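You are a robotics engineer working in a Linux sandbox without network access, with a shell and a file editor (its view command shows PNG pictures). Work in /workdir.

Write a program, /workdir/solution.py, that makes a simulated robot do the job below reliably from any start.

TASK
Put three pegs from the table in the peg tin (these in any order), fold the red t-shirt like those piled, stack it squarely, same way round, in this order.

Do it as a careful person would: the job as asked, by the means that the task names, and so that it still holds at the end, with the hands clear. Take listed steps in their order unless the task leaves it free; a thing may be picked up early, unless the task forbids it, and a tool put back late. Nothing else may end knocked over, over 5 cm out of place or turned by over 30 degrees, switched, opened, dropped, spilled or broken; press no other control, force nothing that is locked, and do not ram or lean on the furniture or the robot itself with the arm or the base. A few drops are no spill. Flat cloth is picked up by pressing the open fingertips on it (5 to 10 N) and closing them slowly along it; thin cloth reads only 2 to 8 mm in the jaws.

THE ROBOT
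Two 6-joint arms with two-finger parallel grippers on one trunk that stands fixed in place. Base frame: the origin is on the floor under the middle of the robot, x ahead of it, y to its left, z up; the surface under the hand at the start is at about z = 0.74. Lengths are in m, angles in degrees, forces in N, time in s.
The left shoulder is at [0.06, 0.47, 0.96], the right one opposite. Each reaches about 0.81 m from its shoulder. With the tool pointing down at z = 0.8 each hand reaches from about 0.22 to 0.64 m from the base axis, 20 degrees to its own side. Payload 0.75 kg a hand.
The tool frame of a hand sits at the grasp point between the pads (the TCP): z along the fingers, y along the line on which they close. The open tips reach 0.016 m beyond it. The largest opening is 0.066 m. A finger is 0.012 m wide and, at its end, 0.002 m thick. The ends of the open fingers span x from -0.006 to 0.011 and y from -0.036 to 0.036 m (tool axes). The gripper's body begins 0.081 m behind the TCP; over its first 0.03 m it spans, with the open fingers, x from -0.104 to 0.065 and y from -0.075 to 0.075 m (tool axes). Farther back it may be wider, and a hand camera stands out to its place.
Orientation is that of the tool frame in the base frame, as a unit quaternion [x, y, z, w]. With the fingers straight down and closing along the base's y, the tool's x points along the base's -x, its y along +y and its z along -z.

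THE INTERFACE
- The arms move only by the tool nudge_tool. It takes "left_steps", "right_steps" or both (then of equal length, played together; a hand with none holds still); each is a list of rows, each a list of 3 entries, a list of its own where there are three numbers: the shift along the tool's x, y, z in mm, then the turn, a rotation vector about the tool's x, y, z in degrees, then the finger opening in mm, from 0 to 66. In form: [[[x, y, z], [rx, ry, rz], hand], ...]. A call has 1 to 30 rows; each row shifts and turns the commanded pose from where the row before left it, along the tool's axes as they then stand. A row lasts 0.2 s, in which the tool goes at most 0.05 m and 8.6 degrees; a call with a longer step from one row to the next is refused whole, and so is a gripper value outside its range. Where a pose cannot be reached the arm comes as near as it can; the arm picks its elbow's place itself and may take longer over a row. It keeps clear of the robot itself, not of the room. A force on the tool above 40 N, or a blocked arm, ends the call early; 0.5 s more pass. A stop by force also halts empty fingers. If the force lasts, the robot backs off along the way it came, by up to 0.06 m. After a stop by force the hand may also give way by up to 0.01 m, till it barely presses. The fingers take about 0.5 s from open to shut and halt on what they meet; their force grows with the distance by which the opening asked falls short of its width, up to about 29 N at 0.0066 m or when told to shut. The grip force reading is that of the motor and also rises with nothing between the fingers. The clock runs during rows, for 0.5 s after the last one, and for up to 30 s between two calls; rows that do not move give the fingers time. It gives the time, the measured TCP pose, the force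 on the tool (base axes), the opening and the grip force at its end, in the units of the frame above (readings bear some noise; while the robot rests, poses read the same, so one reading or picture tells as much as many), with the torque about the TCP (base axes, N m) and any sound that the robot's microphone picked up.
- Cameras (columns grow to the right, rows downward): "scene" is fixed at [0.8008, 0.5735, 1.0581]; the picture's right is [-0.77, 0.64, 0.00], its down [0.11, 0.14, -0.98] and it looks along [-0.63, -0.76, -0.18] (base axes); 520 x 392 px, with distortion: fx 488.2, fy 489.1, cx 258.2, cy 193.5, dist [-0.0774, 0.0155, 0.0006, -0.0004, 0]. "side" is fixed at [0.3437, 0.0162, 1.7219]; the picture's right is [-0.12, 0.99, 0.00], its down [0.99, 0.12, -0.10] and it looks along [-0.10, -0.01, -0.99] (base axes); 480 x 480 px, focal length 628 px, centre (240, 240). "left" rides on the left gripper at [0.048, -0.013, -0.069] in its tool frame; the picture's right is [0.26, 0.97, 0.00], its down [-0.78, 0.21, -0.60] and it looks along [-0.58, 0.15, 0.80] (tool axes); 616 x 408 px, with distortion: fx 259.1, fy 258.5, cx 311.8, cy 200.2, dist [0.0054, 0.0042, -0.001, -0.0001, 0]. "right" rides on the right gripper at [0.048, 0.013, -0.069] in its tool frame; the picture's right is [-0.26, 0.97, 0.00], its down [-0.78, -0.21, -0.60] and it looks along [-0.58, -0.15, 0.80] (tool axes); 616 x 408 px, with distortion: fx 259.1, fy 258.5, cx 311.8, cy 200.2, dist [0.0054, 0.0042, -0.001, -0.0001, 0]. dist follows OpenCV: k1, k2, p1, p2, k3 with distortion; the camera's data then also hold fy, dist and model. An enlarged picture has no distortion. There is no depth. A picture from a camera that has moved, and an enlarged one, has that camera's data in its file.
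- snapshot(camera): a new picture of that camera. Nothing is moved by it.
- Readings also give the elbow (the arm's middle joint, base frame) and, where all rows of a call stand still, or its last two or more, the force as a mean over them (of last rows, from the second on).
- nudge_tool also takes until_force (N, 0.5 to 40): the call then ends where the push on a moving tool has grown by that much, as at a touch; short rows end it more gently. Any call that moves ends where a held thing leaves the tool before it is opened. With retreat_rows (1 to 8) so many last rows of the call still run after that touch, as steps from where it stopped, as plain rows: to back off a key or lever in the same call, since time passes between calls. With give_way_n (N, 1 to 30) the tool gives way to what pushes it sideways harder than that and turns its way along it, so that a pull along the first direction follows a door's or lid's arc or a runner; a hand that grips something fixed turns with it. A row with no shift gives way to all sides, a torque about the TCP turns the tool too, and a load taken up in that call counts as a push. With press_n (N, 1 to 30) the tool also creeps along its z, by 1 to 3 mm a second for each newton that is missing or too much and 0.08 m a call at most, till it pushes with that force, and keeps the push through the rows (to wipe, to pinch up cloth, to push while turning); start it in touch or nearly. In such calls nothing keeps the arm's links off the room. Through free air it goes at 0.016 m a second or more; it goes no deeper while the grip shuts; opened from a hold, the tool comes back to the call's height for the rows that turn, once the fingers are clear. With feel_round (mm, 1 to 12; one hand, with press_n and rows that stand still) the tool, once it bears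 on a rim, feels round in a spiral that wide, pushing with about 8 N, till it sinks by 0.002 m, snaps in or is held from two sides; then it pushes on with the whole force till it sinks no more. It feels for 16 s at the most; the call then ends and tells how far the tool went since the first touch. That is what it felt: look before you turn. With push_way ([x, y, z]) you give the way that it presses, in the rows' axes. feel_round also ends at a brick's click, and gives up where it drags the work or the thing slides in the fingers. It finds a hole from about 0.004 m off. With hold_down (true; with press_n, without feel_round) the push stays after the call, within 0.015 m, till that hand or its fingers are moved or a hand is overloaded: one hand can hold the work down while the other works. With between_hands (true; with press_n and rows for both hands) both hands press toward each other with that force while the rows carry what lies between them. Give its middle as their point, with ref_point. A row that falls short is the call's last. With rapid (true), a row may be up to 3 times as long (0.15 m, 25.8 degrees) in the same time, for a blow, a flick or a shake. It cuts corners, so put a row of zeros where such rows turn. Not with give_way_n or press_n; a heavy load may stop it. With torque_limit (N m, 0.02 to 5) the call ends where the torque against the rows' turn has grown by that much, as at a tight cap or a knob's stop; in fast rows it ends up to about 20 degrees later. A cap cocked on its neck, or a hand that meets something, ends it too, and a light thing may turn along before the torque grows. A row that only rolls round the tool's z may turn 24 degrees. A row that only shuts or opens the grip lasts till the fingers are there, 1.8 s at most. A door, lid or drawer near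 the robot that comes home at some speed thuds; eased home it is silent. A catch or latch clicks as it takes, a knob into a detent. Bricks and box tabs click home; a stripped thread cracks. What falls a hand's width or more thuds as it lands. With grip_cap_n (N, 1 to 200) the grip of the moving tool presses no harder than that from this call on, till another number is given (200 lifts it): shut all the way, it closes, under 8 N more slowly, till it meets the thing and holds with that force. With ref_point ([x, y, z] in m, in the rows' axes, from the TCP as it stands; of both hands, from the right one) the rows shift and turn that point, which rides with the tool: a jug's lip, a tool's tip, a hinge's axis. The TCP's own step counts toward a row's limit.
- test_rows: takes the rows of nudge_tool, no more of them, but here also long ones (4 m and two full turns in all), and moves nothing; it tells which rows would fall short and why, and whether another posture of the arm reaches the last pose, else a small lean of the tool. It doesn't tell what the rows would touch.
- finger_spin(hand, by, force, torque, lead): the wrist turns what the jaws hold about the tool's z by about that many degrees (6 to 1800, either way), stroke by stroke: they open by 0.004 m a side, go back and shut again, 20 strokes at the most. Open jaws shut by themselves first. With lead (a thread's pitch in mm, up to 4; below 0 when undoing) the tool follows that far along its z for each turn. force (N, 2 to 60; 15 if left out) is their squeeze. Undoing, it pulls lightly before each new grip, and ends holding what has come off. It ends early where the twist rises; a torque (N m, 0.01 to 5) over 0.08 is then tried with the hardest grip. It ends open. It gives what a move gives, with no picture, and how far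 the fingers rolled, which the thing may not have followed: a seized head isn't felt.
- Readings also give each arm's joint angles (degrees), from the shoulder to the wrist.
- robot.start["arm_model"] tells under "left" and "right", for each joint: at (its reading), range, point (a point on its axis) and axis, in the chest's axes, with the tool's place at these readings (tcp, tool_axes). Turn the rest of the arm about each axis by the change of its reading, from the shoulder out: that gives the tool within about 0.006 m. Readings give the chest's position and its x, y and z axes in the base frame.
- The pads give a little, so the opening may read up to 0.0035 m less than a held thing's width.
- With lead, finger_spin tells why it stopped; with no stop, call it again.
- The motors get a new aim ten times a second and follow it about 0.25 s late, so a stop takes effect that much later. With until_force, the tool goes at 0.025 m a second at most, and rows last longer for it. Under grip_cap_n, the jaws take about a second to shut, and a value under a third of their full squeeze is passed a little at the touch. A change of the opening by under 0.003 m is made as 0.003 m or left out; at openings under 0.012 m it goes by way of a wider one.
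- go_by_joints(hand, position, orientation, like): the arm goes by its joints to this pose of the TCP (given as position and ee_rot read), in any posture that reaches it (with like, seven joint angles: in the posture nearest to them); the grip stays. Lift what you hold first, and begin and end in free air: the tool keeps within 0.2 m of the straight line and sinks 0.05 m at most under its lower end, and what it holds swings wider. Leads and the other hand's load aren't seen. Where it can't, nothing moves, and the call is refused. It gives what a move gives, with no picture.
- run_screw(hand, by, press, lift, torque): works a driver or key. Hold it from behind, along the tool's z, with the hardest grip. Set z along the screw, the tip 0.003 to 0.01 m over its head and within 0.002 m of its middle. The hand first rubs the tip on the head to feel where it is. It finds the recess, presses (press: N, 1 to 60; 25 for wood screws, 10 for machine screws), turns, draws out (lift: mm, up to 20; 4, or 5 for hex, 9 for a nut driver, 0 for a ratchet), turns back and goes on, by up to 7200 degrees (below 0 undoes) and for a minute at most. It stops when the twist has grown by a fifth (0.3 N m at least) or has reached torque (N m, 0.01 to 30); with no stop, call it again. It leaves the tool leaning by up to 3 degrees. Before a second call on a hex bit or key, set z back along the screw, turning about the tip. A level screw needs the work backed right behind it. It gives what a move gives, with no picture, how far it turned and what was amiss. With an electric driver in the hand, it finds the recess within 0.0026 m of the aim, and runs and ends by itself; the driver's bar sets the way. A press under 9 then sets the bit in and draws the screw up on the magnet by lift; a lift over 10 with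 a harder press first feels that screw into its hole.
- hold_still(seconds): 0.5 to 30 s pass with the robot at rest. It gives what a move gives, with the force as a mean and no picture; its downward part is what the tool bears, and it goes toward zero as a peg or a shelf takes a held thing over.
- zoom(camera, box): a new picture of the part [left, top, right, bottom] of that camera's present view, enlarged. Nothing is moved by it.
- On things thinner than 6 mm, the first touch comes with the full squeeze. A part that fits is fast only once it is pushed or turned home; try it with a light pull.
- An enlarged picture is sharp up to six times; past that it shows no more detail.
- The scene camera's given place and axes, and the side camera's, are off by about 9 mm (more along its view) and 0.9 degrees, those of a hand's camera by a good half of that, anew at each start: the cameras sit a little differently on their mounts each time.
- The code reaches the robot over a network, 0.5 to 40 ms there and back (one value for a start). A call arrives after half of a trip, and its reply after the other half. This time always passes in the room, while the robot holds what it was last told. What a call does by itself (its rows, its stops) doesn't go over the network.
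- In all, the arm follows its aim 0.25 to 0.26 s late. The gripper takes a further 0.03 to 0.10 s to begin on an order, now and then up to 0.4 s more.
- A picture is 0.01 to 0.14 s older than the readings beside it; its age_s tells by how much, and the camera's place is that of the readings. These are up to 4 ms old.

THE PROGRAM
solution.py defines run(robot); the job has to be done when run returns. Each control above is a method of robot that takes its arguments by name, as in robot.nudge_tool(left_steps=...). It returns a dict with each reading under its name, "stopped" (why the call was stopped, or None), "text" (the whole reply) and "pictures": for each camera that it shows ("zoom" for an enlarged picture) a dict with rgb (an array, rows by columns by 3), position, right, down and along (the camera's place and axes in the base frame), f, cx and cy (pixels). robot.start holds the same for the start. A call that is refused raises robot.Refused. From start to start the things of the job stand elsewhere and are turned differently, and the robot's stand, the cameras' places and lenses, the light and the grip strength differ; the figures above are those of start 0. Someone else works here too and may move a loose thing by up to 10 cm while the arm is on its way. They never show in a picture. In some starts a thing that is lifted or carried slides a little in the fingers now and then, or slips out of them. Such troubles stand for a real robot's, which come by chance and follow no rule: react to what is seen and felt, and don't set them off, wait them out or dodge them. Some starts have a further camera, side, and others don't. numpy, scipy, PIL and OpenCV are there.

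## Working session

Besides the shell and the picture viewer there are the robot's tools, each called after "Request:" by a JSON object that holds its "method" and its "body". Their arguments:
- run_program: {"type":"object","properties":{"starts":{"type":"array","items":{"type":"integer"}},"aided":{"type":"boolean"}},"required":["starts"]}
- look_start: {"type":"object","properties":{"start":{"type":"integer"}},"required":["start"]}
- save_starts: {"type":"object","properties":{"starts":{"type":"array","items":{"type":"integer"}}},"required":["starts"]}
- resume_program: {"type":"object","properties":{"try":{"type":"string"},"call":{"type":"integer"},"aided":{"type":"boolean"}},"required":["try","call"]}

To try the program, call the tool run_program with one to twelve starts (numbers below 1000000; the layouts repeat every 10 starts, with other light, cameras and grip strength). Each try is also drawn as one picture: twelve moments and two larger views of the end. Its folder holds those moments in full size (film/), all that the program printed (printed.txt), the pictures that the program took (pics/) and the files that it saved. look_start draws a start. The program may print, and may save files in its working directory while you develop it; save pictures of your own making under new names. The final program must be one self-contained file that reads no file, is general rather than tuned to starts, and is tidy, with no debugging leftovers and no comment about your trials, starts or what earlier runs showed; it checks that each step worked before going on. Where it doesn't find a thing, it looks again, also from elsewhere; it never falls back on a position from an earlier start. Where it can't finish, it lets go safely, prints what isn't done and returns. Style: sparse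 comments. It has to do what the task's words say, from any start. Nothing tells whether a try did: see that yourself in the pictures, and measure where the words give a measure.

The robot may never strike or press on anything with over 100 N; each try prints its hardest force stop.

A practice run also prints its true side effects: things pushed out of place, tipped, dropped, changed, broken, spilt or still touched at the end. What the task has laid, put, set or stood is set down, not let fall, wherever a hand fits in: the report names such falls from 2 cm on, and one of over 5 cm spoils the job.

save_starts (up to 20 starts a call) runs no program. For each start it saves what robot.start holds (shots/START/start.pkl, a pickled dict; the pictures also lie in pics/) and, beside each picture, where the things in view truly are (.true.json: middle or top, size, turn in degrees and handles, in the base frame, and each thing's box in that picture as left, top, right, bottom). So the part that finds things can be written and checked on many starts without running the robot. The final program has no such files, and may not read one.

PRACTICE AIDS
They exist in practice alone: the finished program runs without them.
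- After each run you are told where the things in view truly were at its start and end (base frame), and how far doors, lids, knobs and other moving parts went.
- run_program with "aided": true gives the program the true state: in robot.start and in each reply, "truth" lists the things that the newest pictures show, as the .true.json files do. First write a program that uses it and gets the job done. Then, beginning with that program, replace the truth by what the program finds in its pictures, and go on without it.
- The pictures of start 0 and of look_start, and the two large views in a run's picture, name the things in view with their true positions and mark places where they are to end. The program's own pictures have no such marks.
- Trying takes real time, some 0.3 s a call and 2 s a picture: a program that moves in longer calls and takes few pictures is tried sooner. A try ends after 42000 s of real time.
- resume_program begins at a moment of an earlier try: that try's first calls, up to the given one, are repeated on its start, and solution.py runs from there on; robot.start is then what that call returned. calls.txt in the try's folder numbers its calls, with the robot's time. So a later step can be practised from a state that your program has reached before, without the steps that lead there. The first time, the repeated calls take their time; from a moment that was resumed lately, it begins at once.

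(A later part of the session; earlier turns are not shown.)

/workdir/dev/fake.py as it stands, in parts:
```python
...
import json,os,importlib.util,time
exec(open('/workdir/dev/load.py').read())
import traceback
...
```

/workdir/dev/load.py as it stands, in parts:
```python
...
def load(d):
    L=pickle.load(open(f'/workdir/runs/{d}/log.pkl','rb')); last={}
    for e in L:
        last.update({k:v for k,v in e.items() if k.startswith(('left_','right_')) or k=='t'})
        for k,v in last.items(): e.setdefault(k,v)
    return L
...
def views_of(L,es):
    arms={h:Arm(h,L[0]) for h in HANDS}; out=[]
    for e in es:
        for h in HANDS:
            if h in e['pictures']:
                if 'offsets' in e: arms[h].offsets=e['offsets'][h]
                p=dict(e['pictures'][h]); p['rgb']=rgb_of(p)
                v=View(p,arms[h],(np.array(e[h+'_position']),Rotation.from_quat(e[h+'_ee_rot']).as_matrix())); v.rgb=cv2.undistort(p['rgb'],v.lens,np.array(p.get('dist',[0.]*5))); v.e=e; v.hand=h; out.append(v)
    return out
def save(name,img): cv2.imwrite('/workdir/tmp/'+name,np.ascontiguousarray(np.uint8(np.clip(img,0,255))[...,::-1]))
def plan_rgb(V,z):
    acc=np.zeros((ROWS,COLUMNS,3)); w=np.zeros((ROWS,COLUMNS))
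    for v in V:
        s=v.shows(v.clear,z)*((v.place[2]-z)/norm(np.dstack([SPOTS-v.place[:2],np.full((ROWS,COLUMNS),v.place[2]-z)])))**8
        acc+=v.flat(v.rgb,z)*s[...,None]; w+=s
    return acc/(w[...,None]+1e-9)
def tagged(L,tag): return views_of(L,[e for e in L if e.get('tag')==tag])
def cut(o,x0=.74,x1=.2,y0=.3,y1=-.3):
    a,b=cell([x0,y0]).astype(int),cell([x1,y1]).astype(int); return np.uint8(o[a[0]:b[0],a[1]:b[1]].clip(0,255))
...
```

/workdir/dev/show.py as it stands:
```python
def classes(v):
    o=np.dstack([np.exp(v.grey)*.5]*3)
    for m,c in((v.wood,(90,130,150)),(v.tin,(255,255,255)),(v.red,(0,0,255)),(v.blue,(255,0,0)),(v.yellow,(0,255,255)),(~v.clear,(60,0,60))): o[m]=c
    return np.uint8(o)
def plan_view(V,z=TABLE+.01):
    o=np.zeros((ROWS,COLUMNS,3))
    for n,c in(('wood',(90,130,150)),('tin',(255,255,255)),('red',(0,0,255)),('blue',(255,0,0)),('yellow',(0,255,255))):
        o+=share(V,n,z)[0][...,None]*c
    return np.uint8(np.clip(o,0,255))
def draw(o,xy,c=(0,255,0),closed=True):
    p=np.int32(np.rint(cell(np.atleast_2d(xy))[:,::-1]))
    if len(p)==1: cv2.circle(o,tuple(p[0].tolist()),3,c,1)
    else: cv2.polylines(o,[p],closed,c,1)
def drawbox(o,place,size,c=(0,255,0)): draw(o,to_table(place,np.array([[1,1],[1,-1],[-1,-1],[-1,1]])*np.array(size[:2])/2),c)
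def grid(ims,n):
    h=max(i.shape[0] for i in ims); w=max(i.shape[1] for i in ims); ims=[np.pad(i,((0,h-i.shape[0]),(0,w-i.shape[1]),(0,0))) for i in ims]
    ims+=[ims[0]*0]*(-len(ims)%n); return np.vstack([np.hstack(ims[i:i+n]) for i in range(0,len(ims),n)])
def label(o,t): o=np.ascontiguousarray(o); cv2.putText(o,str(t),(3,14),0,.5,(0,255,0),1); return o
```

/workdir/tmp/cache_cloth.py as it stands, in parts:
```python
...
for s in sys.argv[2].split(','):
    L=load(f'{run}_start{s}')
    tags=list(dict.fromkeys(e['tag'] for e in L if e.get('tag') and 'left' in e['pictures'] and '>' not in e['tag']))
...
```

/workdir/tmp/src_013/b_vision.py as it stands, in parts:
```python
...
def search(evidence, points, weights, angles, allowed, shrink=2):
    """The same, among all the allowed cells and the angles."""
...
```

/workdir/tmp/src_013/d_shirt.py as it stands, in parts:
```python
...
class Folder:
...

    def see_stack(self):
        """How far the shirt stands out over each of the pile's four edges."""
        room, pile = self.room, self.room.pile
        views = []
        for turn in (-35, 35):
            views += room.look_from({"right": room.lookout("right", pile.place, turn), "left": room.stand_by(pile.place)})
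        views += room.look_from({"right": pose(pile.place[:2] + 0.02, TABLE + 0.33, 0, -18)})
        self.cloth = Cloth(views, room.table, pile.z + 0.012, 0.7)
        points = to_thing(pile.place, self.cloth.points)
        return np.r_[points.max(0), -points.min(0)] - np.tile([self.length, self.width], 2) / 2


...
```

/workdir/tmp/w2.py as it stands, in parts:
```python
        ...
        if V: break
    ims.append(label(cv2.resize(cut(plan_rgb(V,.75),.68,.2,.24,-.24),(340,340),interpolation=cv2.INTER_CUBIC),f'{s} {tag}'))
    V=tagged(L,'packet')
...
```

Request:
{"method": "run_program", "body": {"starts": [20,21,22,23,24,25,26,27,28,29,30,31], "aided": true}}

```text
start 20: the program ran to its end; ended at 381 s after 324 calls; force stops 0; side effects: none; picture: runs/013_start20/film.png
truly, at the start (base frame, m): peg middle [0.299, -0.151, 0.748], turned 75.0 degrees; peg tin top [0.486, -0.113, 0.744], turned 148.0 degrees; peg middle [0.39, -0.256, 0.748], turned -13.0 degrees; peg middle [0.369, -0.158, 0.748], turned -94.0 degrees; red t-shirt middle [0.431, 0.148, 0.773], its own corners (two of the hem, then the upper outer ends) [[0.406, 0.057, 0.742], [0.33, 0.216, 0.745], [0.404, 0.212, 0.741], [0.44, 0.129, 0.741]], the middle of its top edge [0.426, 0.216, 0.742], 18% lying open; peg jaw middle [0.288, -0.153, 0.748], turned to -0.0 degrees (shut 0.0, open 17.0); peg jaw middle [0.379, -0.153, 0.748], turned to -0.0 degrees (shut 0.0, open 17.0); peg jaw middle [0.387, -0.245, 0.748], turned to -0.0 degrees (shut 0.0, open 17.0); peg tin middle [0.486, -0.113, 0.76], turned 148.0 degrees; folded yellow t-shirt middle [0.381, -0.444, 0.771], turned -89.0 degrees; folded blue t-shirt middle [0.38, -0.453, 0.75], turned -92.0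 degrees
truly, at the end (base frame, m): peg middle [0.504, -0.103, 0.752], turned 135.0 degrees; peg tin top [0.491, -0.12, 0.744], turned 148.0 degrees; peg middle [0.473, -0.132, 0.752], turned -48.0 degrees; peg middle [0.488, -0.105, 0.768], turned -51.0 degrees; red t-shirt middle [0.368, -0.425, 0.787], its own corners (two of the hem, then the upper outer ends) [[0.499, -0.418, 0.811], [0.467, -0.521, 0.801], [0.35, -0.407, 0.797], [0.311, -0.403, 0.796]], the middle of its top edge [0.332, -0.309, 0.742], 36% lying open; peg jaw middle [0.478, -0.121, 0.752], turned to -0.0 degrees (shut 0.0, open 17.0); peg jaw middle [0.492, -0.094, 0.768], turned to -0.0 degrees (shut 0.0, open 17.0); peg tin middle [0.491, -0.12, 0.76], turned 148.0 degrees; peg jaw middle [0.501, -0.114, 0.752], turned to -0.0 degrees (shut 0.0, open 17.0); folded yellow t-shirt middle [0.396, -0.466, 0.771], turned -92.0 degrees; folded blue t-shirt middle [0.395, -0.468, 0.75], turned -94.0 degrees
truly, parts that move: peg jaw turns from 0 (shut) to 17 (open) degrees: -0 at the start, -0 to -0 on the way, -0 at the end; peg jaw turns from 0 (shut) to 17 (open) degrees: -0 at the start, -0 to -0 on the way, -0 at the end; peg jaw turns from 0 (shut) to 17 (open) degrees: -0 at the start, -0 to -0 on the way, -0 at the end; peg jaw turns from 0 (shut) to 17 (open) degrees: -0 at the start, -0 to -0 on the way, -0 at the end; peg jaw turns from 0 (shut) to 17 (open) degrees: -0 at the start, -0 to -0 on the way, -0 at the end; peg jaw turns from 0 (shut) to 17 (open) degrees: -0 at the start, -0 to -0 on the way, -0 at the end; peg jaw turns from 0 (shut) to 17 (open) degrees: -0 at the start, -0 to -0 on the way, -0 at the end; peg jaw turns from 0 (shut) to 17 (open) degrees: -0 at the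 start, -0 to -0 on the way, -0 at the end
Stopped: the shirt doesn't lie squarely on the pile.
Not done: shirt stacked.

start 21: the program ran to its end; ended at 357 s after 299 calls; force stops 0; side effects: none; picture: runs/013_start21/film.png
truly, at the start (base frame, m): peg middle [0.227, -0.165, 0.748], turned -128.0 degrees; peg tin top [0.693, -0.176, 0.744], turned -46.0 degrees; peg middle [0.265, -0.265, 0.748], turned 54.0 degrees; peg middle [0.33, -0.16, 0.748], turned 71.0 degrees; red t-shirt middle [0.376, 0.122, 0.773], its own corners (two of the hem, then the upper outer ends) [[0.3, 0.065, 0.742], [0.337, 0.237, 0.745], [0.393, 0.188, 0.741], [0.371, 0.101, 0.741]], the middle of its top edge [0.413, 0.178, 0.742], 18% lying open; folded yellow t-shirt middle [0.427, -0.459, 0.771], turned -95.0 degrees; folded blue t-shirt middle [0.425, -0.472, 0.75], turned -97.0 degrees; peg jaw middle [0.254, -0.263, 0.748], turned to -0.0 degrees (shut 0.0, open 17.0); peg jaw middle [0.319, -0.162, 0.748], turned to -0.0 degrees (shut 0.0, open 17.0); peg jaw middle [0.238, -0.168, 0.748], turned to -0.0 degrees (shut 0.0, open 17.0)
truly, at the end (base frame, m): peg middle [0.675, -0.163, 0.752], turned 15.0 degrees; peg tin top [0.692, -0.179, 0.744], turned -46.0 degrees; peg middle [0.716, -0.196, 0.752], turned 16.0 degrees; peg middle [0.697, -0.173, 0.752], turned -164.0 degrees; red t-shirt middle [0.416, -0.464, 0.789], its own corners (two of the hem, then the upper outer ends) [[0.474, -0.395, 0.783], [0.494, -0.559, 0.751], [0.433, -0.519, 0.791], [0.388, -0.363, 0.757]], the middle of its top edge [0.524, -0.443, 0.783], 33% lying open; folded yellow t-shirt middle [0.432, -0.461, 0.771], turned -82.0 degrees; folded blue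 t-shirt middle [0.436, -0.449, 0.75], turned -85.0 degrees
truly, parts that move: peg jaw turns from 0 (shut) to 17 (open) degrees: -0 at the start, -0 to -0 on the way, -0 at the end; peg jaw turns from 0 (shut) to 17 (open) degrees: -0 at the start, -0 to -0 on the way, -0 at the end; peg jaw turns from 0 (shut) to 17 (open) degrees: -0 at the start, -0 to -0 on the way, -0 at the end; peg jaw turns from 0 (shut) to 17 (open) degrees: -0 at the start, -0 to -0 on the way, -0 at the end; peg jaw turns from 0 (shut) to 17 (open) degrees: -0 at the start, -0 to -0 on the way, -0 at the end; peg jaw turns from 0 (shut) to 17 (open) degrees: -0 at the start, -0 to -0 on the way, -0 at the end; peg jaw turns from 0 (shut) to 17 (open) degrees: -0 at the start, -0 to -0 on the way, -0 at the end; peg jaw turns from 0 (shut) to 17 (open) degrees: -0 at the start, -0 to -0 on the way, -0 at the end
Stopped: the shirt doesn't lie squarely on the pile.
Not done: shirt stacked.

start 22: the program ran to its end; ended at 465 s after 385 calls; force stops 0; side effects: none; picture: runs/013_start22/film.png
truly, at the start (base frame, m): peg middle [0.258, -0.195, 0.748], turned -74.0 degrees; peg tin top [0.666, -0.174, 0.744], turned -2.0 degrees; peg middle [0.321, -0.187, 0.748], turned -62.0 degrees; peg middle [0.326, -0.266, 0.748], turned -165.0 degrees; red t-shirt middle [0.389, 0.129, 0.773], its own corners (two of the hem, then the upper outer ends) [[0.326, 0.058, 0.742], [0.329, 0.235, 0.745], [0.393, 0.198, 0.741], [0.389, 0.108, 0.741]], the middle of its top edge [0.415, 0.191, 0.742], 18% lying open; folded yellow t-shirt middle [0.374, -0.487, 0.771], turned -63.0 degrees; peg jaw middle [0.327, -0.177, 0.748], turned to -0.0 degrees (shut 0.0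, open 17.0); peg jaw middle [0.334, -0.275, 0.748], turned to -0.0 degrees (shut 0.0, open 17.0); peg jaw middle [0.267, -0.187, 0.748], turned to -0.0 degrees (shut 0.0, open 17.0); folded blue t-shirt middle [0.377, -0.499, 0.75], turned -66.0 degrees
truly, at the end (base frame, m): peg middle [0.652, -0.186, 0.752], turned -169.0 degrees; peg tin top [0.666, -0.174, 0.744], turned -3.0 degrees; peg middle [0.661, -0.147, 0.752], turned -170.0 degrees; peg middle [0.667, -0.169, 0.747], turned -170.0 degrees; red t-shirt middle [0.397, -0.402, 0.78], its own corners (two of the hem, then the upper outer ends) [[0.475, -0.39, 0.749], [0.504, -0.543, 0.748], [0.4, -0.329, 0.744], [0.367, -0.36, 0.741]], the middle of its top edge [0.26, -0.454, 0.765], 27% lying open; folded yellow t-shirt middle [0.376, -0.487, 0.778], turned -66.0 degrees; folded blue t-shirt middle [0.38, -0.49, 0.75], turned -67.0 degrees
truly, parts that move: peg jaw turns from 0 (shut) to 17 (open) degrees: -0 at the start, -0 to -0 on the way, -0 at the end; peg jaw turns from 0 (shut) to 17 (open) degrees: -0 at the start, -0 to -0 on the way, -0 at the end; peg jaw turns from 0 (shut) to 17 (open) degrees: -0 at the start, -0 to -0 on the way, -0 at the end; peg jaw turns from 0 (shut) to 17 (open) degrees: -0 at the start, -0 to -0 on the way, -0 at the end; peg jaw turns from 0 (shut) to 17 (open) degrees: -0 at the start, -0 to -0 on the way, -0 at the end; peg jaw turns from 0 (shut) to 17 (open) degrees: -0 at the start, -0 to -0 on the way, -0 at the end; peg jaw turns from 0 (shut) to 17 (open) degrees: -0 at the start, -0 to -0 on the way, -0 at the end; peg jaw turns from 0 (shut) to 17 (open) degrees: -0 at the start, -0 to -0 on the way, -0 at the end
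Stopped: the shirt doesn't lie squarely on the pile.
Not done: shirt stacked, pile back in its place.

start 23: the program ran to its end; ended at 298 s after 252 calls; force stops 0; side effects: none; picture: runs/013_start23/film.png
truly, at the start (base frame, m): peg middle [0.31, -0.234, 0.748], turned 17.0 degrees; peg tin top [0.441, -0.056, 0.744], turned -111.0 degrees; peg middle [0.259, -0.169, 0.748], turned -142.0 degrees; peg middle [0.325, -0.15, 0.748], turned -87.0 degrees; red t-shirt middle [0.429, 0.186, 0.773], its own corners (two of the hem, then the upper outer ends) [[0.35, 0.134, 0.742], [0.398, 0.304, 0.745], [0.451, 0.251, 0.741], [0.423, 0.165, 0.741]], the middle of its top edge [0.47, 0.239, 0.742], 18% lying open; peg tin middle [0.441, -0.056, 0.76], turned -111.0 degrees; peg jaw middle [0.335, -0.144, 0.748], turned to -0.0 degrees (shut 0.0, open 17.0); peg jaw middle [0.269, -0.174, 0.748], turned to -0.0 degrees (shut 0.0, open 17.0); peg jaw middle [0.302, -0.225, 0.748], turned to -0.0 degrees (shut 0.0, open 17.0); folded yellow t-shirt middle [0.42, -0.393, 0.771], turned -95.0 degrees; folded blue t-shirt middle [0.418, -0.406, 0.75], turned -98.0 degrees
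truly, at the end (base frame, m): peg middle [0.452, -0.049, 0.752], turned -99.0 degrees; peg tin top [0.441, -0.057, 0.744], turned -109.0 degrees; peg middle [0.42, -0.058, 0.752], turned -92.0 degrees; peg middle [0.458, -0.062, 0.768], turned 86.0 degrees; red t-shirt middle [0.413, -0.389, 0.791], its own corners (two of the hem, then the upper outer ends) [[0.445, -0.293, 0.743], [0.5, -0.484, 0.782], [0.42, -0.458, 0.794], [0.378, -0.327, 0.793]], the middle of its top edge [0.527, -0.379, 0.783], 33% lying open; peg jaw middle [0.447, -0.066, 0.768], turned to -0.0 degrees (shut 0.0, open 17.0); peg jaw middle [0.43, -0.053, 0.752], turned to -0.0 degrees (shut 0.0, open 17.0); peg tin middle [0.441, -0.057, 0.76], turned -109.0 degrees; folded yellow t-shirt middle [0.431, -0.394, 0.771], turned -80.0 degrees; peg jaw middle [0.462, -0.045, 0.752], turned to -0.0 degrees (shut 0.0, open 17.0); folded blue t-shirt middle [0.438, -0.385, 0.75], turned -82.0 degrees
truly, parts that move: peg jaw turns from 0 (shut) to 17 (open) degrees: -0 at the start, -0 to -0 on the way, -0 at the end; peg jaw turns from 0 (shut) to 17 (open) degrees: -0 at the start, -0 to -0 on the way, -0 at the end; peg jaw turns from 0 (shut) to 17 (open) degrees: -0 at the start, -0 to -0 on the way, -0 at the end; peg jaw turns from 0 (shut) to 17 (open) degrees: -0 at the start, -0 to -0 on the way, -0 at the end; peg jaw turns from 0 (shut) to 17 (open) degrees: -0 at the start, -0 to -0 on the way, -0 at the end; peg jaw turns from 0 (shut) to 17 (open) degrees: -0 at the start, -0 to -0 on the way, -0 at the end; peg jaw turns from 0 (shut) to 17 (open) degrees: -0 at the start, -0 to -0 on the way, -0 at the end; peg jaw turns from 0 (shut) to 17 (open) degrees: -0 at the start,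 -0 to -0 on the way, -0 at the end
Stopped: the shirt doesn't lie squarely on the pile.
Not done: shirt stacked.

start 24: the program ran to its end; ended at 388 s after 323 calls; force stops 0; side effects: none; picture: runs/013_start24/film.png
truly, at the start (base frame, m): peg middle [0.351, -0.191, 0.748], turned -176.0 degrees; peg tin top [0.724, -0.215, 0.744], turned -2.0 degrees; peg middle [0.332, -0.124, 0.748], turned -69.0 degrees; peg middle [0.277, -0.195, 0.748], turned -89.0 degrees; red t-shirt middle [0.451, 0.157, 0.773], its own corners (two of the hem, then the upper outer ends) [[0.434, 0.064, 0.742], [0.344, 0.216, 0.745], [0.419, 0.218, 0.741], [0.462, 0.138, 0.741]], the middle of its top edge [0.44, 0.223, 0.742], 18% lying open; peg jaw middle [0.34, -0.116, 0.748], turned to -0.0 degrees (shut 0.0, open 17.0); peg jaw middle [0.287, -0.189, 0.748], turned to -0.0 degrees (shut 0.0, open 17.0); peg jaw middle [0.357, -0.201, 0.748], turned to -0.0 degrees (shut 0.0, open 17.0); folded yellow t-shirt middle [0.489, -0.375, 0.771], turned -103.0 degrees; folded blue t-shirt middle [0.486, -0.385, 0.75], turned -106.0 degrees
truly, at the end (base frame, m): peg middle [0.705, -0.196, 0.752], turned -174.0 degrees; peg tin top [0.723, -0.216, 0.744], turned -2.0 degrees; peg middle [0.705, -0.235, 0.752], turned 178.0 degrees; peg middle [0.719, -0.224, 0.747], turned 176.0 degrees; red t-shirt middle [0.462, -0.402, 0.802], its own corners (two of the hem, then the upper outer ends) [[0.597, -0.365, 0.792], [0.529, -0.432, 0.804], [0.45, -0.364, 0.815], [0.434, -0.451, 0.826]], the middle of its top edge [0.427, -0.428, 0.843], 29% lying open; folded yellow t-shirt middle [0.482, -0.384, 0.771], turned -105.0 degrees; folded blue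 t-shirt middle [0.478, -0.383, 0.75], turned -104.0 degrees
truly, parts that move: peg jaw turns from 0 (shut) to 17 (open) degrees: -0 at the start, -0 to -0 on the way, -0 at the end; peg jaw turns from 0 (shut) to 17 (open) degrees: -0 at the start, -0 to -0 on the way, -0 at the end; peg jaw turns from 0 (shut) to 17 (open) degrees: -0 at the start, -0 to -0 on the way, -0 at the end; peg jaw turns from 0 (shut) to 17 (open) degrees: -0 at the start, -0 to -0 on the way, -0 at the end; peg jaw turns from 0 (shut) to 17 (open) degrees: -0 at the start, -0 to -0 on the way, -0 at the end; peg jaw turns from 0 (shut) to 17 (open) degrees: -0 at the start, -0 to -0 on the way, -0 at the end; peg jaw turns from 0 (shut) to 17 (open) degrees: -0 at the start, -0 to -0 on the way, -0 at the end; peg jaw turns from 0 (shut) to 17 (open) degrees: -0 at the start, -0 to -0 on the way, -0 at the end
Stopped: the shirt doesn't lie squarely on the pile.
Not done: shirt stacked.

start 25: the program ran to its end; ended at 371 s after 309 calls; force stops 0; side effects: none; picture: runs/013_start25/film.png
truly, at the start (base frame, m): peg middle [0.357, -0.278, 0.748], turned 179.0 degrees; peg tin top [0.433, -0.059, 0.744], turned -5.0 degrees; peg middle [0.34, -0.179, 0.748], turned -92.0 degrees; peg middle [0.278, -0.142, 0.748], turned 158.0 degrees; red t-shirt middle [0.414, 0.184, 0.773], its own corners (two of the hem, then the upper outer ends) [[0.339, 0.125, 0.742], [0.373, 0.299, 0.745], [0.43, 0.251, 0.741], [0.41, 0.163, 0.741]], the middle of its top edge [0.45, 0.241, 0.742], 19% lying open; peg tin middle [0.433, -0.059, 0.76], turned -5.0 degrees; peg jaw middle [0.362, -0.288, 0.748], turned to -0.0 degrees (shut 0.0, open 17.0); folded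 yellow t-shirt middle [0.403, -0.425, 0.771], turned -77.0 degrees; peg jaw middle [0.351, -0.174, 0.748], turned to -0.0 degrees (shut 0.0, open 17.0); folded blue t-shirt middle [0.405, -0.428, 0.75], turned -79.0 degrees; peg jaw middle [0.279, -0.154, 0.748], turned to -0.0 degrees (shut 0.0, open 17.0)
truly, at the end (base frame, m): peg middle [0.447, -0.04, 0.752], turned 159.0 degrees; peg tin top [0.439, -0.06, 0.744], turned -5.0 degrees; peg middle [0.429, -0.07, 0.752], turned 163.0 degrees; peg middle [0.431, -0.039, 0.762], turned 166.0 degrees; red t-shirt middle [0.401, -0.425, 0.792], its own corners (two of the hem, then the upper outer ends) [[0.403, -0.366, 0.783], [0.47, -0.513, 0.751], [0.372, -0.478, 0.801], [0.364, -0.333, 0.778]], the middle of its top edge [0.494, -0.407, 0.787], 28% lying open; peg jaw middle [0.431, -0.082, 0.752], turned to -0.0 degrees (shut 0.0, open 17.0); peg jaw middle [0.433, -0.05, 0.766], turned to -0.0 degrees (shut 0.0, open 17.0); peg tin middle [0.439, -0.06, 0.76], turned -5.0 degrees; peg jaw middle [0.448, -0.051, 0.752], turned to -0.0 degrees (shut 0.0, open 17.0); folded yellow t-shirt middle [0.401, -0.429, 0.771], turned -79.0 degrees; folded blue t-shirt middle [0.405, -0.421, 0.75], turned -81.0 degrees
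truly, parts that move: peg jaw turns from 0 (shut) to 17 (open) degrees: -0 at the start, -0 to -0 on the way, -0 at the end; peg jaw turns from 0 (shut) to 17 (open) degrees: -0 at the start, -0 to -0 on the way, -0 at the end; peg jaw turns from 0 (shut) to 17 (open) degrees: -0 at the start, -0 to -0 on the way, -0 at the end; peg jaw turns from 0 (shut) to 17 (open) degrees: -0 at the start, -0 to -0 on the way, -0 at the end; peg jaw turns from 0 (shut) to 17 (open) degrees: -0 at the start, -0 to -0 on the way, -0 at the end; peg jaw turns from 0 (shut) to 17 (open) degrees: -0 at the start, -0 to -0 on the way, -0 at the end; peg jaw turns from 0 (shut) to 17 (open) degrees: -0 at the start, -0 to -0 on the way, -0 at the end; peg jaw turns from 0 (shut) to 17 (open) degrees: -0 at the start, -0 to -0 on the way, -0 at the end
Stopped: the shirt doesn't lie squarely on the pile.
Not done: shirt stacked.

start 26: the program ran to its end; ended at 338 s after 286 calls; force stops 0; side effects: none; picture: runs/013_start26/film.png
truly, at the start (base frame, m): peg middle [0.325, -0.361, 0.748], turned -162.0 degrees; peg tin top [0.614, -0.096, 0.744], turned 93.0 degrees; peg middle [0.327, -0.242, 0.748], turned 58.0 degrees; peg middle [0.392, -0.249, 0.748], turned -69.0 degrees; red t-shirt middle [0.356, 0.101, 0.773], its own corners (two of the hem, then the upper outer ends) [[0.311, 0.018, 0.742], [0.274, 0.191, 0.745], [0.345, 0.169, 0.741], [0.361, 0.08, 0.741]], the middle of its top edge [0.368, 0.168, 0.742], 18% lying open; peg jaw middle [0.333, -0.369, 0.748], turned to -0.0 degrees (shut 0.0, open 17.0); folded yellow t-shirt middle [0.462, -0.544, 0.771], turned -81.0 degrees; folded blue t-shirt middle [0.464, -0.546, 0.75],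 turned -84.0 degrees; peg jaw middle [0.399, -0.241, 0.748], turned to -0.0 degrees (shut 0.0, open 17.0); peg jaw middle [0.315, -0.241, 0.748], turned to -0.0 degrees (shut 0.0, open 17.0); peg tin middle [0.614, -0.096, 0.76], turned 93.0 degrees
truly, at the end (base frame, m): peg middle [0.631, -0.123, 0.752], turned -129.0 degrees; peg tin top [0.613, -0.098, 0.744], turned 94.0 degrees; peg middle [0.615, -0.085, 0.752], turned 50.0 degrees; peg middle [0.61, -0.115, 0.752], turned -133.0 degrees; red t-shirt middle [0.444, -0.565, 0.793], its own corners (two of the hem, then the upper outer ends) [[0.549, -0.486, 0.804], [0.533, -0.595, 0.789], [0.449, -0.581, 0.795], [0.342, -0.542, 0.744]], the middle of its top edge [0.473, -0.546, 0.809], 33% lying open
truly, parts that move: peg jaw turns from 0 (shut) to 17 (open) degrees: -0 at the start, -0 to -0 on the way, -0 at the end; peg jaw turns from 0 (shut) to 17 (open) degrees: -0 at the start, -0 to -0 on the way, -0 at the end; peg jaw turns from 0 (shut) to 17 (open) degrees: -0 at the start, -0 to -0 on the way, -0 at the end; peg jaw turns from 0 (shut) to 17 (open) degrees: -0 at the start, -0 to -0 on the way, -0 at the end; peg jaw turns from 0 (shut) to 17 (open) degrees: -0 at the start, -0 to -0 on the way, -0 at the end; peg jaw turns from 0 (shut) to 17 (open) degrees: -0 at the start, -0 to -0 on the way, -0 at the end; peg jaw turns from 0 (shut) to 17 (open) degrees: -0 at the start, -0 to -0 on the way, -0 at the end; peg jaw turns from 0 (shut) to 17 (open) degrees: -0 at the start, -0 to -0 on the way, -0 at the end
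Stopped: the shirt doesn't lie squarely on the pile.
Not done: shirt stacked.

start 27: the program ran to its end; ended at 242 s after 237 calls; force stops 0; side effects: none; picture: runs/013_start27/film.png
truly, at the start (base frame, m): peg middle [0.293, -0.2, 0.748], turned 14.0 degrees; peg tin top [0.431, -0.156, 0.744], turned -21.0 degrees; peg middle [0.236, -0.09, 0.748], turned -97.0 degrees; peg middle [0.222, -0.21, 0.748], turned 102.0 degrees; red t-shirt middle [0.294, 0.139, 0.773], its own corners (two of the hem, then the upper outer ends) [[0.265, 0.049, 0.742], [0.198, 0.213, 0.745], [0.272, 0.204, 0.741], [0.303, 0.119, 0.741]], the middle of its top edge [0.294, 0.206, 0.742], 18% lying open; peg jaw middle [0.286, -0.191, 0.748], turned to -0.0 degrees (shut 0.0, open 17.0); peg jaw middle [0.246, -0.086, 0.748], turned to -0.0 degrees (shut 0.0, open 17.0); peg jaw middle [0.213, -0.217, 0.748], turned to -0.0 degrees (shut 0.0, open 17.0); peg tin middle [0.431, -0.156, 0.76], turned -21.0 degrees; folded yellow t-shirt middle [0.37, -0.382, 0.771], turned -79.0 degrees; folded blue t-shirt middle [0.372, -0.384, 0.75], turned -82.0 degrees
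truly, at the end (base frame, m): peg middle [0.452, -0.148, 0.752], turned -38.0 degrees; peg tin top [0.438, -0.158, 0.744], turned -20.0 degrees; peg middle [0.426, -0.164, 0.752], turned 141.0 degrees; peg middle [0.438, -0.139, 0.768], turned -36.0 degrees; red t-shirt middle [0.294, 0.139, 0.773], its own corners (two of the hem, then the upper outer ends) [[0.265, 0.049, 0.742], [0.198, 0.213, 0.745], [0.272, 0.204, 0.741], [0.303, 0.119, 0.741]], the middle of its top edge [0.294, 0.206, 0.742], 18% lying open; peg jaw middle [0.439, -0.127, 0.768], turned to -0.0 degrees (shut 0.0, open 17.0); peg jaw middle [0.424, -0.175, 0.752], turned to -0.0 degrees (shut 0.0, open 17.0); peg tin middle [0.438, -0.158, 0.76], turned -20.0 degrees; peg jaw middle [0.454, -0.137, 0.752], turned to -0.0 degrees (shut 0.0, open 17.0); folded yellow t-shirt middle [0.37, -0.382, 0.771], turned -79.0 degrees; folded blue t-shirt middle [0.372, -0.384, 0.75], turned -82.0 degrees
truly, parts that move: peg jaw turns from 0 (shut) to 17 (open) degrees: -0 at the start, -0 to -0 on the way, -0 at the end; peg jaw turns from 0 (shut) to 17 (open) degrees: -0 at the start, -0 to -0 on the way, -0 at the end; peg jaw turns from 0 (shut) to 17 (open) degrees: -0 at the start, -0 to -0 on the way, -0 at the end; peg jaw turns from 0 (shut) to 17 (open) degrees: -0 at the start, -0 to -0 on the way, -0 at the end; peg jaw turns from 0 (shut) to 17 (open) degrees: -0 at the start, -0 to -0 on the way, -0 at the end; peg jaw turns from 0 (shut) to 17 (open) degrees: -0 at the start, -0 to -0 on the way, -0 at the end; peg jaw turns from 0 (shut) to 17 (open) degrees: -0 at the start, -0 to -0 on the way, -0 at the end; peg jaw turns from 0 (shut) to 17 (open) degrees: -0 at the start, -0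 to -0 on the way, -0 at the end
Stopped: the shirt couldn't be laid out flat.
Not done: shirt folded, shirt stacked.

start 28: the program ran to its end; ended at 360 s after 303 calls; force stops 0; side effects: none; picture: runs/013_start28/film.png
truly, at the start (base frame, m): peg middle [0.274, -0.14, 0.748], turned -104.0 degrees; peg tin top [0.469, -0.159, 0.744], turned -123.0 degrees; peg middle [0.351, -0.148, 0.748], turned -81.0 degrees; peg middle [0.321, -0.228, 0.748], turned 4.0 degrees; red t-shirt middle [0.431, 0.138, 0.773], its own corners (two of the hem, then the upper outer ends) [[0.382, 0.057, 0.742], [0.353, 0.231, 0.745], [0.424, 0.206, 0.741], [0.435, 0.117, 0.741]], the middle of its top edge [0.446, 0.204, 0.742], 18% lying open; peg jaw middle [0.315, -0.218, 0.748], turned to -0.0 degrees (shut 0.0, open 17.0); folded yellow t-shirt middle [0.466, -0.4, 0.771], turned -72.0 degrees; peg jaw middle [0.36, -0.141, 0.748], turned to -0.0 degrees (shut 0.0, open 17.0); peg tin middle [0.469, -0.159, 0.76], turned -123.0 degrees; folded blue t-shirt middle [0.468, -0.405, 0.75], turned -74.0 degrees; peg jaw middle [0.285, -0.138, 0.748], turned to -0.0 degrees (shut 0.0, open 17.0)
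truly, at the end (base frame, m): peg middle [0.49, -0.158, 0.752], turned -107.0 degrees; peg tin top [0.477, -0.154, 0.744], turned -123.0 degrees; peg middle [0.469, -0.154, 0.752], turned 72.0 degrees; peg middle [0.48, -0.169, 0.764], turned -116.0 degrees; red t-shirt middle [0.448, -0.373, 0.793], its own corners (two of the hem, then the upper outer ends) [[0.548, -0.356, 0.823], [0.553, -0.398, 0.813], [0.35, -0.339, 0.757], [0.45, -0.391, 0.797]], the middle of its top edge [0.446, -0.288, 0.794], 31% lying open; peg jaw middle [0.457, -0.156, 0.752], turned to -0.0 degrees (shut 0.0, open 17.0); peg jaw middle [0.492, -0.168, 0.763], turned to -0.0 degrees (shut 0.0, open 17.0); peg tin middle [0.477, -0.154, 0.76], turned -123.0 degrees; peg jaw middle [0.501, -0.156, 0.752], turned to -0.0 degrees (shut 0.0, open 17.0); folded yellow t-shirt middle [0.489, -0.401, 0.771], turned -67.0 degrees; folded blue t-shirt middle [0.486, -0.393, 0.75], turned -73.0 degrees
truly, parts that move: peg jaw turns from 0 (shut) to 17 (open) degrees: -0 at the start, -0 to -0 on the way, -0 at the end; peg jaw turns from 0 (shut) to 17 (open) degrees: -0 at the start, -0 to -0 on the way, -0 at the end; peg jaw turns from 0 (shut) to 17 (open) degrees: -0 at the start, -0 to -0 on the way, -0 at the end; peg jaw turns from 0 (shut) to 17 (open) degrees: -0 at the start, -0 to -0 on the way, -0 at the end; peg jaw turns from 0 (shut) to 17 (open) degrees: -0 at the start, -0 to -0 on the way, -0 at the end; peg jaw turns from 0 (shut) to 17 (open) degrees: -0 at the start, -0 to -0 on the way, -0 at the end; peg jaw turns from 0 (shut) to 17 (open) degrees: -0 at the start, -0 to -0 on the way, -0 at the end; peg jaw turns from 0 (shut) to 17 (open) degrees: -0 at the start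, -0 to -0 on the way, -0 at the end
Stopped: the shirt doesn't lie squarely on the pile.
Not done: shirt stacked.

start 29: the program ran to its end; ended at 213 s after 194 calls; force stops 0; side effects: tee peg1 is still touched; tee peg1 jaw is still touched; peg was let fall 2 cm into its place; picture: runs/013_start29/film.png
truly, at the start (base frame, m): peg middle [0.327, -0.089, 0.748], turned -74.0 degrees; peg tin top [0.663, -0.11, 0.744], turned -9.0 degrees; peg middle [0.291, -0.192, 0.748], turned 178.0 degrees; peg middle [0.262, -0.116, 0.748], turned -90.0 degrees; red t-shirt middle [0.348, 0.241, 0.773], its own corners (two of the hem, then the upper outer ends) [[0.323, 0.15, 0.742], [0.247, 0.31, 0.745], [0.322, 0.305, 0.741], [0.357, 0.222, 0.741]], the middle of its top edge [0.344, 0.308, 0.742], 18% lying open; peg jaw middle [0.335, -0.081, 0.748], turned to -0.0 degrees (shut 0.0, open 17.0); peg jaw middle [0.272, -0.111, 0.748], turned to -0.0 degrees (shut 0.0, open 17.0); peg jaw middle [0.296, -0.202, 0.748], turned to -0.0 degrees (shut 0.0, open 17.0); folded yellow t-shirt middle [0.383, -0.341, 0.771], turned -74.0 degrees; folded blue t-shirt middle [0.385, -0.344, 0.75], turned -76.0 degrees
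truly, at the end (base frame, m): peg middle [0.632, -0.103, 0.752], turned -138.0 degrees; peg tin top [0.662, -0.113, 0.744], turned -10.0 degrees; peg middle [0.282, -0.235, 1.065], turned -139.0 degrees; peg middle [0.662, -0.107, 0.752], turned -136.0 degrees; red t-shirt middle [0.348, 0.241, 0.773], its own corners (two of the hem, then the upper outer ends) [[0.323, 0.15, 0.742], [0.247, 0.31, 0.745], [0.322, 0.305, 0.741], [0.357, 0.222, 0.741]], the middle of its top edge [0.344, 0.308, 0.742], 18% lying open; peg jaw middle [0.288, -0.243, 1.058], turned to -0.0 degrees (shut 0.0, open 17.0); folded yellow t-shirt middle [0.383, -0.341, 0.771], turned -74.0 degrees; folded blue t-shirt middle [0.385, -0.344, 0.75], turned -76.0 degrees
truly, parts that move: peg jaw turns from 0 (shut) to 17 (open) degrees: -0 at the start, -0 to -0 on the way, -0 at the end; peg jaw turns from 0 (shut) to 17 (open) degrees: -0 at the start, -0 to -0 on the way, -0 at the end; peg jaw turns from 0 (shut) to 17 (open) degrees: -0 at the start, -0 to -0 on the way, -0 at the end; peg jaw turns from 0 (shut) to 17 (open) degrees: -0 at the start, -0 to -0 on the way, -0 at the end; peg jaw turns from 0 (shut) to 17 (open) degrees: -0 at the start, -0 to -0 on the way, -0 at the end; peg jaw turns from 0 (shut) to 17 (open) degrees: -0 at the start, -0 to -0 on the way, -0 at the end; peg jaw turns from 0 (shut) to 17 (open) degrees: -0 at the start, -0 to -0 on the way, -0 at the end; peg jaw turns from 0 (shut) to 17 (open) degrees: -0 at the start, -0 to -0 on the way, -0 at the end
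Stopped: a peg couldn't be taken.
Not done: pegs in the tin, shirt folded, shirt stacked.

start 30: the program ran to its end; ended at 384 s after 307 calls; force stops 0; side effects: none; picture: runs/013_start30/film.png
truly, at the start (base frame, m): peg middle [0.299, -0.151, 0.748], turned 75.0 degrees; peg tin top [0.486, -0.113, 0.744], turned 148.0 degrees; peg middle [0.39, -0.256, 0.748], turned -13.0 degrees; peg middle [0.368, -0.158, 0.748], turned -94.0 degrees; red t-shirt middle [0.431, 0.148, 0.773], its own corners (two of the hem, then the upper outer ends) [[0.406, 0.057, 0.742], [0.33, 0.216, 0.745], [0.404, 0.212, 0.741], [0.44, 0.129, 0.741]], the middle of its top edge [0.426, 0.215, 0.742], 18% lying open; peg jaw middle [0.387, -0.245, 0.748], turned to -0.0 degrees (shut 0.0, open 17.0); peg jaw middle [0.379, -0.153, 0.748], turned to -0.0 degrees (shut 0.0, open 17.0); folded yellow t-shirt middle [0.38, -0.444, 0.771], turned -89.0 degrees; peg jaw middle [0.288, -0.153, 0.748], turned to -0.0 degrees (shut 0.0, open 17.0); folded blue t-shirt middle [0.38, -0.453, 0.75], turned -92.0 degrees; peg tin middle [0.486, -0.113, 0.76], turned 148.0 degrees
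truly, at the end (base frame, m): peg middle [0.507, -0.103, 0.752], turned 136.0 degrees; peg tin top [0.49, -0.116, 0.744], turned 148.0 degrees; peg middle [0.479, -0.131, 0.752], turned -46.0 degrees; peg middle [0.49, -0.103, 0.768], turned -49.0 degrees; red t-shirt middle [0.36, -0.002, 0.754], its own corners (two of the hem, then the upper outer ends) [[0.307, 0.056, 0.75], [0.277, -0.058, 0.75], [0.363, -0.045, 0.753], [0.378, 0.012, 0.761]], the middle of its top edge [0.248, 0.021, 0.742], 27% lying open; peg jaw middle [0.494, -0.092, 0.768], turned to -0.0 degrees (shut 0.0, open 17.0); peg jaw middle [0.483, -0.12, 0.752], turned to -0.0 degrees (shut 0.0, open 17.0); peg tin middle [0.49, -0.116, 0.76], turned 148.0 degrees; peg jaw middle [0.504, -0.114, 0.752], turned to -0.0 degrees (shut 0.0, open 17.0); folded yellow t-shirt middle [0.388, -0.437, 0.771], turned -96.0 degrees; folded blue t-shirt middle [0.39, -0.445, 0.75], turned -97.0 degrees
truly, parts that move: peg jaw turns from 0 (shut) to 17 (open) degrees: -0 at the start, -0 to -0 on the way, -0 at the end; peg jaw turns from 0 (shut) to 17 (open) degrees: -0 at the start, -0 to -0 on the way, -0 at the end; peg jaw turns from 0 (shut) to 17 (open) degrees: -0 at the start, -0 to -0 on the way, -0 at the end; peg jaw turns from 0 (shut) to 17 (open) degrees: -0 at the start, -0 to -0 on the way, -0 at the end; peg jaw turns from 0 (shut) to 17 (open) degrees: -0 at the start, -0 to -0 on the way, -0 at the end; peg jaw turns from 0 (shut) to 17 (open) degrees: -0 at the start, -0 to -0 on the way, -0 at the end; peg jaw turns from 0 (shut) to 17 (open) degrees: -0 at the start, -0 to -0 on the way, -0 at the end; peg jaw turns from 0 (shut) to 17 (open) degrees: -0 at the start, -0 to -0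 on the way, -0 at the end
Stopped: the pile couldn't be brought within both hands' reach.
Not done: shirt stacked.

start 31: the program ran to its end; ended at 439 s after 363 calls; force stops 0; side effects: none; picture: runs/013_start31/film.png
truly, at the start (base frame, m): peg middle [0.227, -0.165, 0.748], turned -128.0 degrees; peg tin top [0.693, -0.176, 0.744], turned -46.0 degrees; peg middle [0.265, -0.265, 0.748], turned 54.0 degrees; peg middle [0.33, -0.16, 0.748], turned 71.0 degrees; red t-shirt middle [0.376, 0.122, 0.773], its own corners (two of the hem, then the upper outer ends) [[0.3, 0.064, 0.742], [0.337, 0.237, 0.745], [0.393, 0.188, 0.741], [0.371, 0.101, 0.741]], the middle of its top edge [0.413, 0.178, 0.742], 18% lying open; folded yellow t-shirt middle [0.427, -0.459, 0.771], turned -95.0 degrees; peg jaw middle [0.319, -0.162, 0.748], turned to -0.0 degrees (shut 0.0, open 17.0); peg jaw middle [0.254, -0.263, 0.748], turned to -0.0 degrees (shut 0.0, open 17.0); folded blue t-shirt middle [0.425, -0.472, 0.75], turned -97.0 degrees; peg jaw middle [0.238, -0.168, 0.748], turned to -0.0 degrees (shut 0.0, open 17.0); peg tin middle [0.693, -0.176, 0.76], turned -46.0 degrees
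truly, at the end (base frame, m): peg middle [0.673, -0.166, 0.752], turned 16.0 degrees; peg tin top [0.692, -0.183, 0.744], turned -45.0 degrees; peg middle [0.709, -0.198, 0.752], turned 17.0 degrees; peg middle [0.692, -0.174, 0.752], turned -163.0 degrees; red t-shirt middle [0.396, -0.426, 0.789], its own corners (two of the hem, then the upper outer ends) [[0.502, -0.407, 0.796], [0.495, -0.477, 0.804], [0.379, -0.407, 0.793], [0.3, -0.409, 0.79]], the middle of its top edge [0.309, -0.322, 0.743], 34% lying open; folded yellow t-shirt middle [0.432, -0.459, 0.771], turned -81.0 degrees; folded blue t-shirt middle [0.436, -0.453, 0.75], turned -81.0 degrees
truly, parts that move: peg jaw turns from 0 (shut) to 17 (open) degrees: -0 at the start, -0 to -0 on the way, -0 at the end; peg jaw turns from 0 (shut) to 17 (open) degrees: -0 at the start, -0 to -0 on the way, -0 at the end; peg jaw turns from 0 (shut) to 17 (open) degrees: -0 at the start, -0 to -0 on the way, -0 at the end; peg jaw turns from 0 (shut) to 17 (open) degrees: -0 at the start, -0 to -0 on the way, -0 at the end; peg jaw turns from 0 (shut) to 17 (open) degrees: -0 at the start, -0 to -0 on the way, -0 at the end; peg jaw turns from 0 (shut) to 17 (open) degrees: -0 at the start, -0 to -0 on the way, -0 at the end; peg jaw turns from 0 (shut) to 17 (open) degrees: -0 at the start, -0 to -0 on the way, -0 at the end; peg jaw turns from 0 (shut) to 17 (open) degrees: -0 at the start, -0 to -0 on the way, -0 at the end
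Stopped: the shirt doesn't lie squarely on the pile.
Not done: shirt stacked.
```

```bash
cd /workdir
cat > dev/stages.py <<'E'
exec(open('/workdir/dev/load.py').read())
# usage: RUN starts pattern cols [size]   (pattern = regex on view tags)
import re
run,starts,pat,cols=sys.argv[1],sys.argv[2].split(','),sys.argv[3],int(sys.argv[4]); size=int(sys.argv[5]) if len(sys.argv)>5 else 250; ims=[]
for s in starts:
    L=load(f'{run}_start{s}')
    tags=[t for t in dict.fromkeys(e['tag'] for e in L if e.get('tag') and 'right' in e['pictures']) if re.search(pat,t)]
    for tag in tags:
        V=tagged(L,tag)
        if V[0].e['who'].startswith('see_stack'):
            t=[t for e in L if e['n']<=V[-1].e['n'] for t in e.get('truth') or [] if 'yellow' in t['name']][-1]; c=t['centre']
            o=np.uint8(plan_rgb(V,.795)); drawbox(o,np.r_[c[:2],t['yaw']+90],(.229,.189)); o=cut(o,c[0]+.18,c[0]-.18,c[1]+.18,c[1]-.18)
        else: o=cut(plan_rgb(V,.746),y0=.29,y1=-.25)
        ims.append(label(cv2.resize(o,(size,size),interpolation=cv2.INTER_CUBIC),f'{s} {tag}'))
    if len(sys.argv)<7: ims+=[np.zeros((size,size,3),np.uint8)]*(-len(ims)%cols)
save('a.png',grid(ims,cols))
E
for s in 20 21 22 23 24 25 26 28 30 31; do echo $s $(grep -E "^SEE" runs/013_start$s/log.txt | awk '{print $2}' | tr '\n' ' ') $(grep -oE "real [0-9]+" runs/013_start$s/log.txt | tail -1); done; grep -h "^SEE.*work \[" runs/013_start*/log.txt | cut -c1-70
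```

```text
20 1.spread 2.open_heap 3.open_heap 4.spread 5.spread 6.fold_side 7.fold_side 8.fold_side 9.fold_side 10.fold_side 11.fold 12.work real 5950
21 1.spread 2.open_heap 3.open_heap 4.spread 5.spread 6.spread 7.fold_side 8.fold_side 9.fold_side 10.fold_side 11.work real 5456
22 1.spread 2.open_heap 3.open_heap 4.spread 5.spread 6.spread 7.spread 8.fold_side 9.fold_side 10.fold_side 11.fold_side 12.fold 13.work real 7510
23 1.spread 2.open_heap 3.open_heap 4.spread 5.spread 6.fold_side 7.fold_side 8.work real 4714
24 1.spread 2.open_heap 3.open_heap 4.spread 5.spread 6.spread 7.fold_side 8.fold_side 9.fold_side 10.fold 11.work real 6447
25 1.spread 2.open_heap 3.open_heap 4.spread 5.spread 6.fold_side 7.fold_side 8.fold_side 9.fold_side 10.work real 5551
26 1.spread 2.open_heap 3.open_heap 4.spread 5.spread 6.fold_side 7.fold_side 8.fold_side 9.fold_side 10.fold 11.work real 5798
28 1.spread 2.open_heap 3.open_heap 4.spread 5.spread 6.fold_side 7.fold_side 8.fold_side 9.fold_side 10.fold 11.fold 12.work real 5911
30 1.spread 2.open_heap 3.open_heap 4.spread 5.spread 6.fold_side 7.fold_side 8.fold_side 9.fold_side 10.fold real 5190
31 1.spread 2.open_heap 3.open_heap 4.spread 5.spread 6.fold_side 7.fold_side 8.fold_side 9.fold_side 10.fold 11.fold 12.work real 7081
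SEE 12.work [0.003, 0.105, 0.019, 0.015] place [0.235, 0.016, -178.896
SEE 11.work [-0.011, 0.03, -0.005, 0.027] place [0.222, 0.006, -177.49
SEE 13.work [-0.013, 0.097, 0.05, 0.004] place [0.234, 0.018, -179.384
SEE 8.work [-0.004, 0.081, -0.002, 0.018] place [0.24, 0.014, -177.67]
SEE 11.work [0.013, 0.019, 0.019, 0.015] place [0.226, 0.012, -179.082
SEE 10.work [-0.001, 0.033, -0.034, 0.037] place [0.238, 0.012, -178.1
SEE 11.work [-0.004, 0.003, 0.038, 0.032] place [0.237, 0.012, -178.16
SEE 12.work [0.005, 0.061, 0.018, -0.019] place [0.244, 0.012, -178.43
SEE 12.work [0.004, 0.112, 0.042, 0.007] place [0.237, 0.02, -179.198]
```

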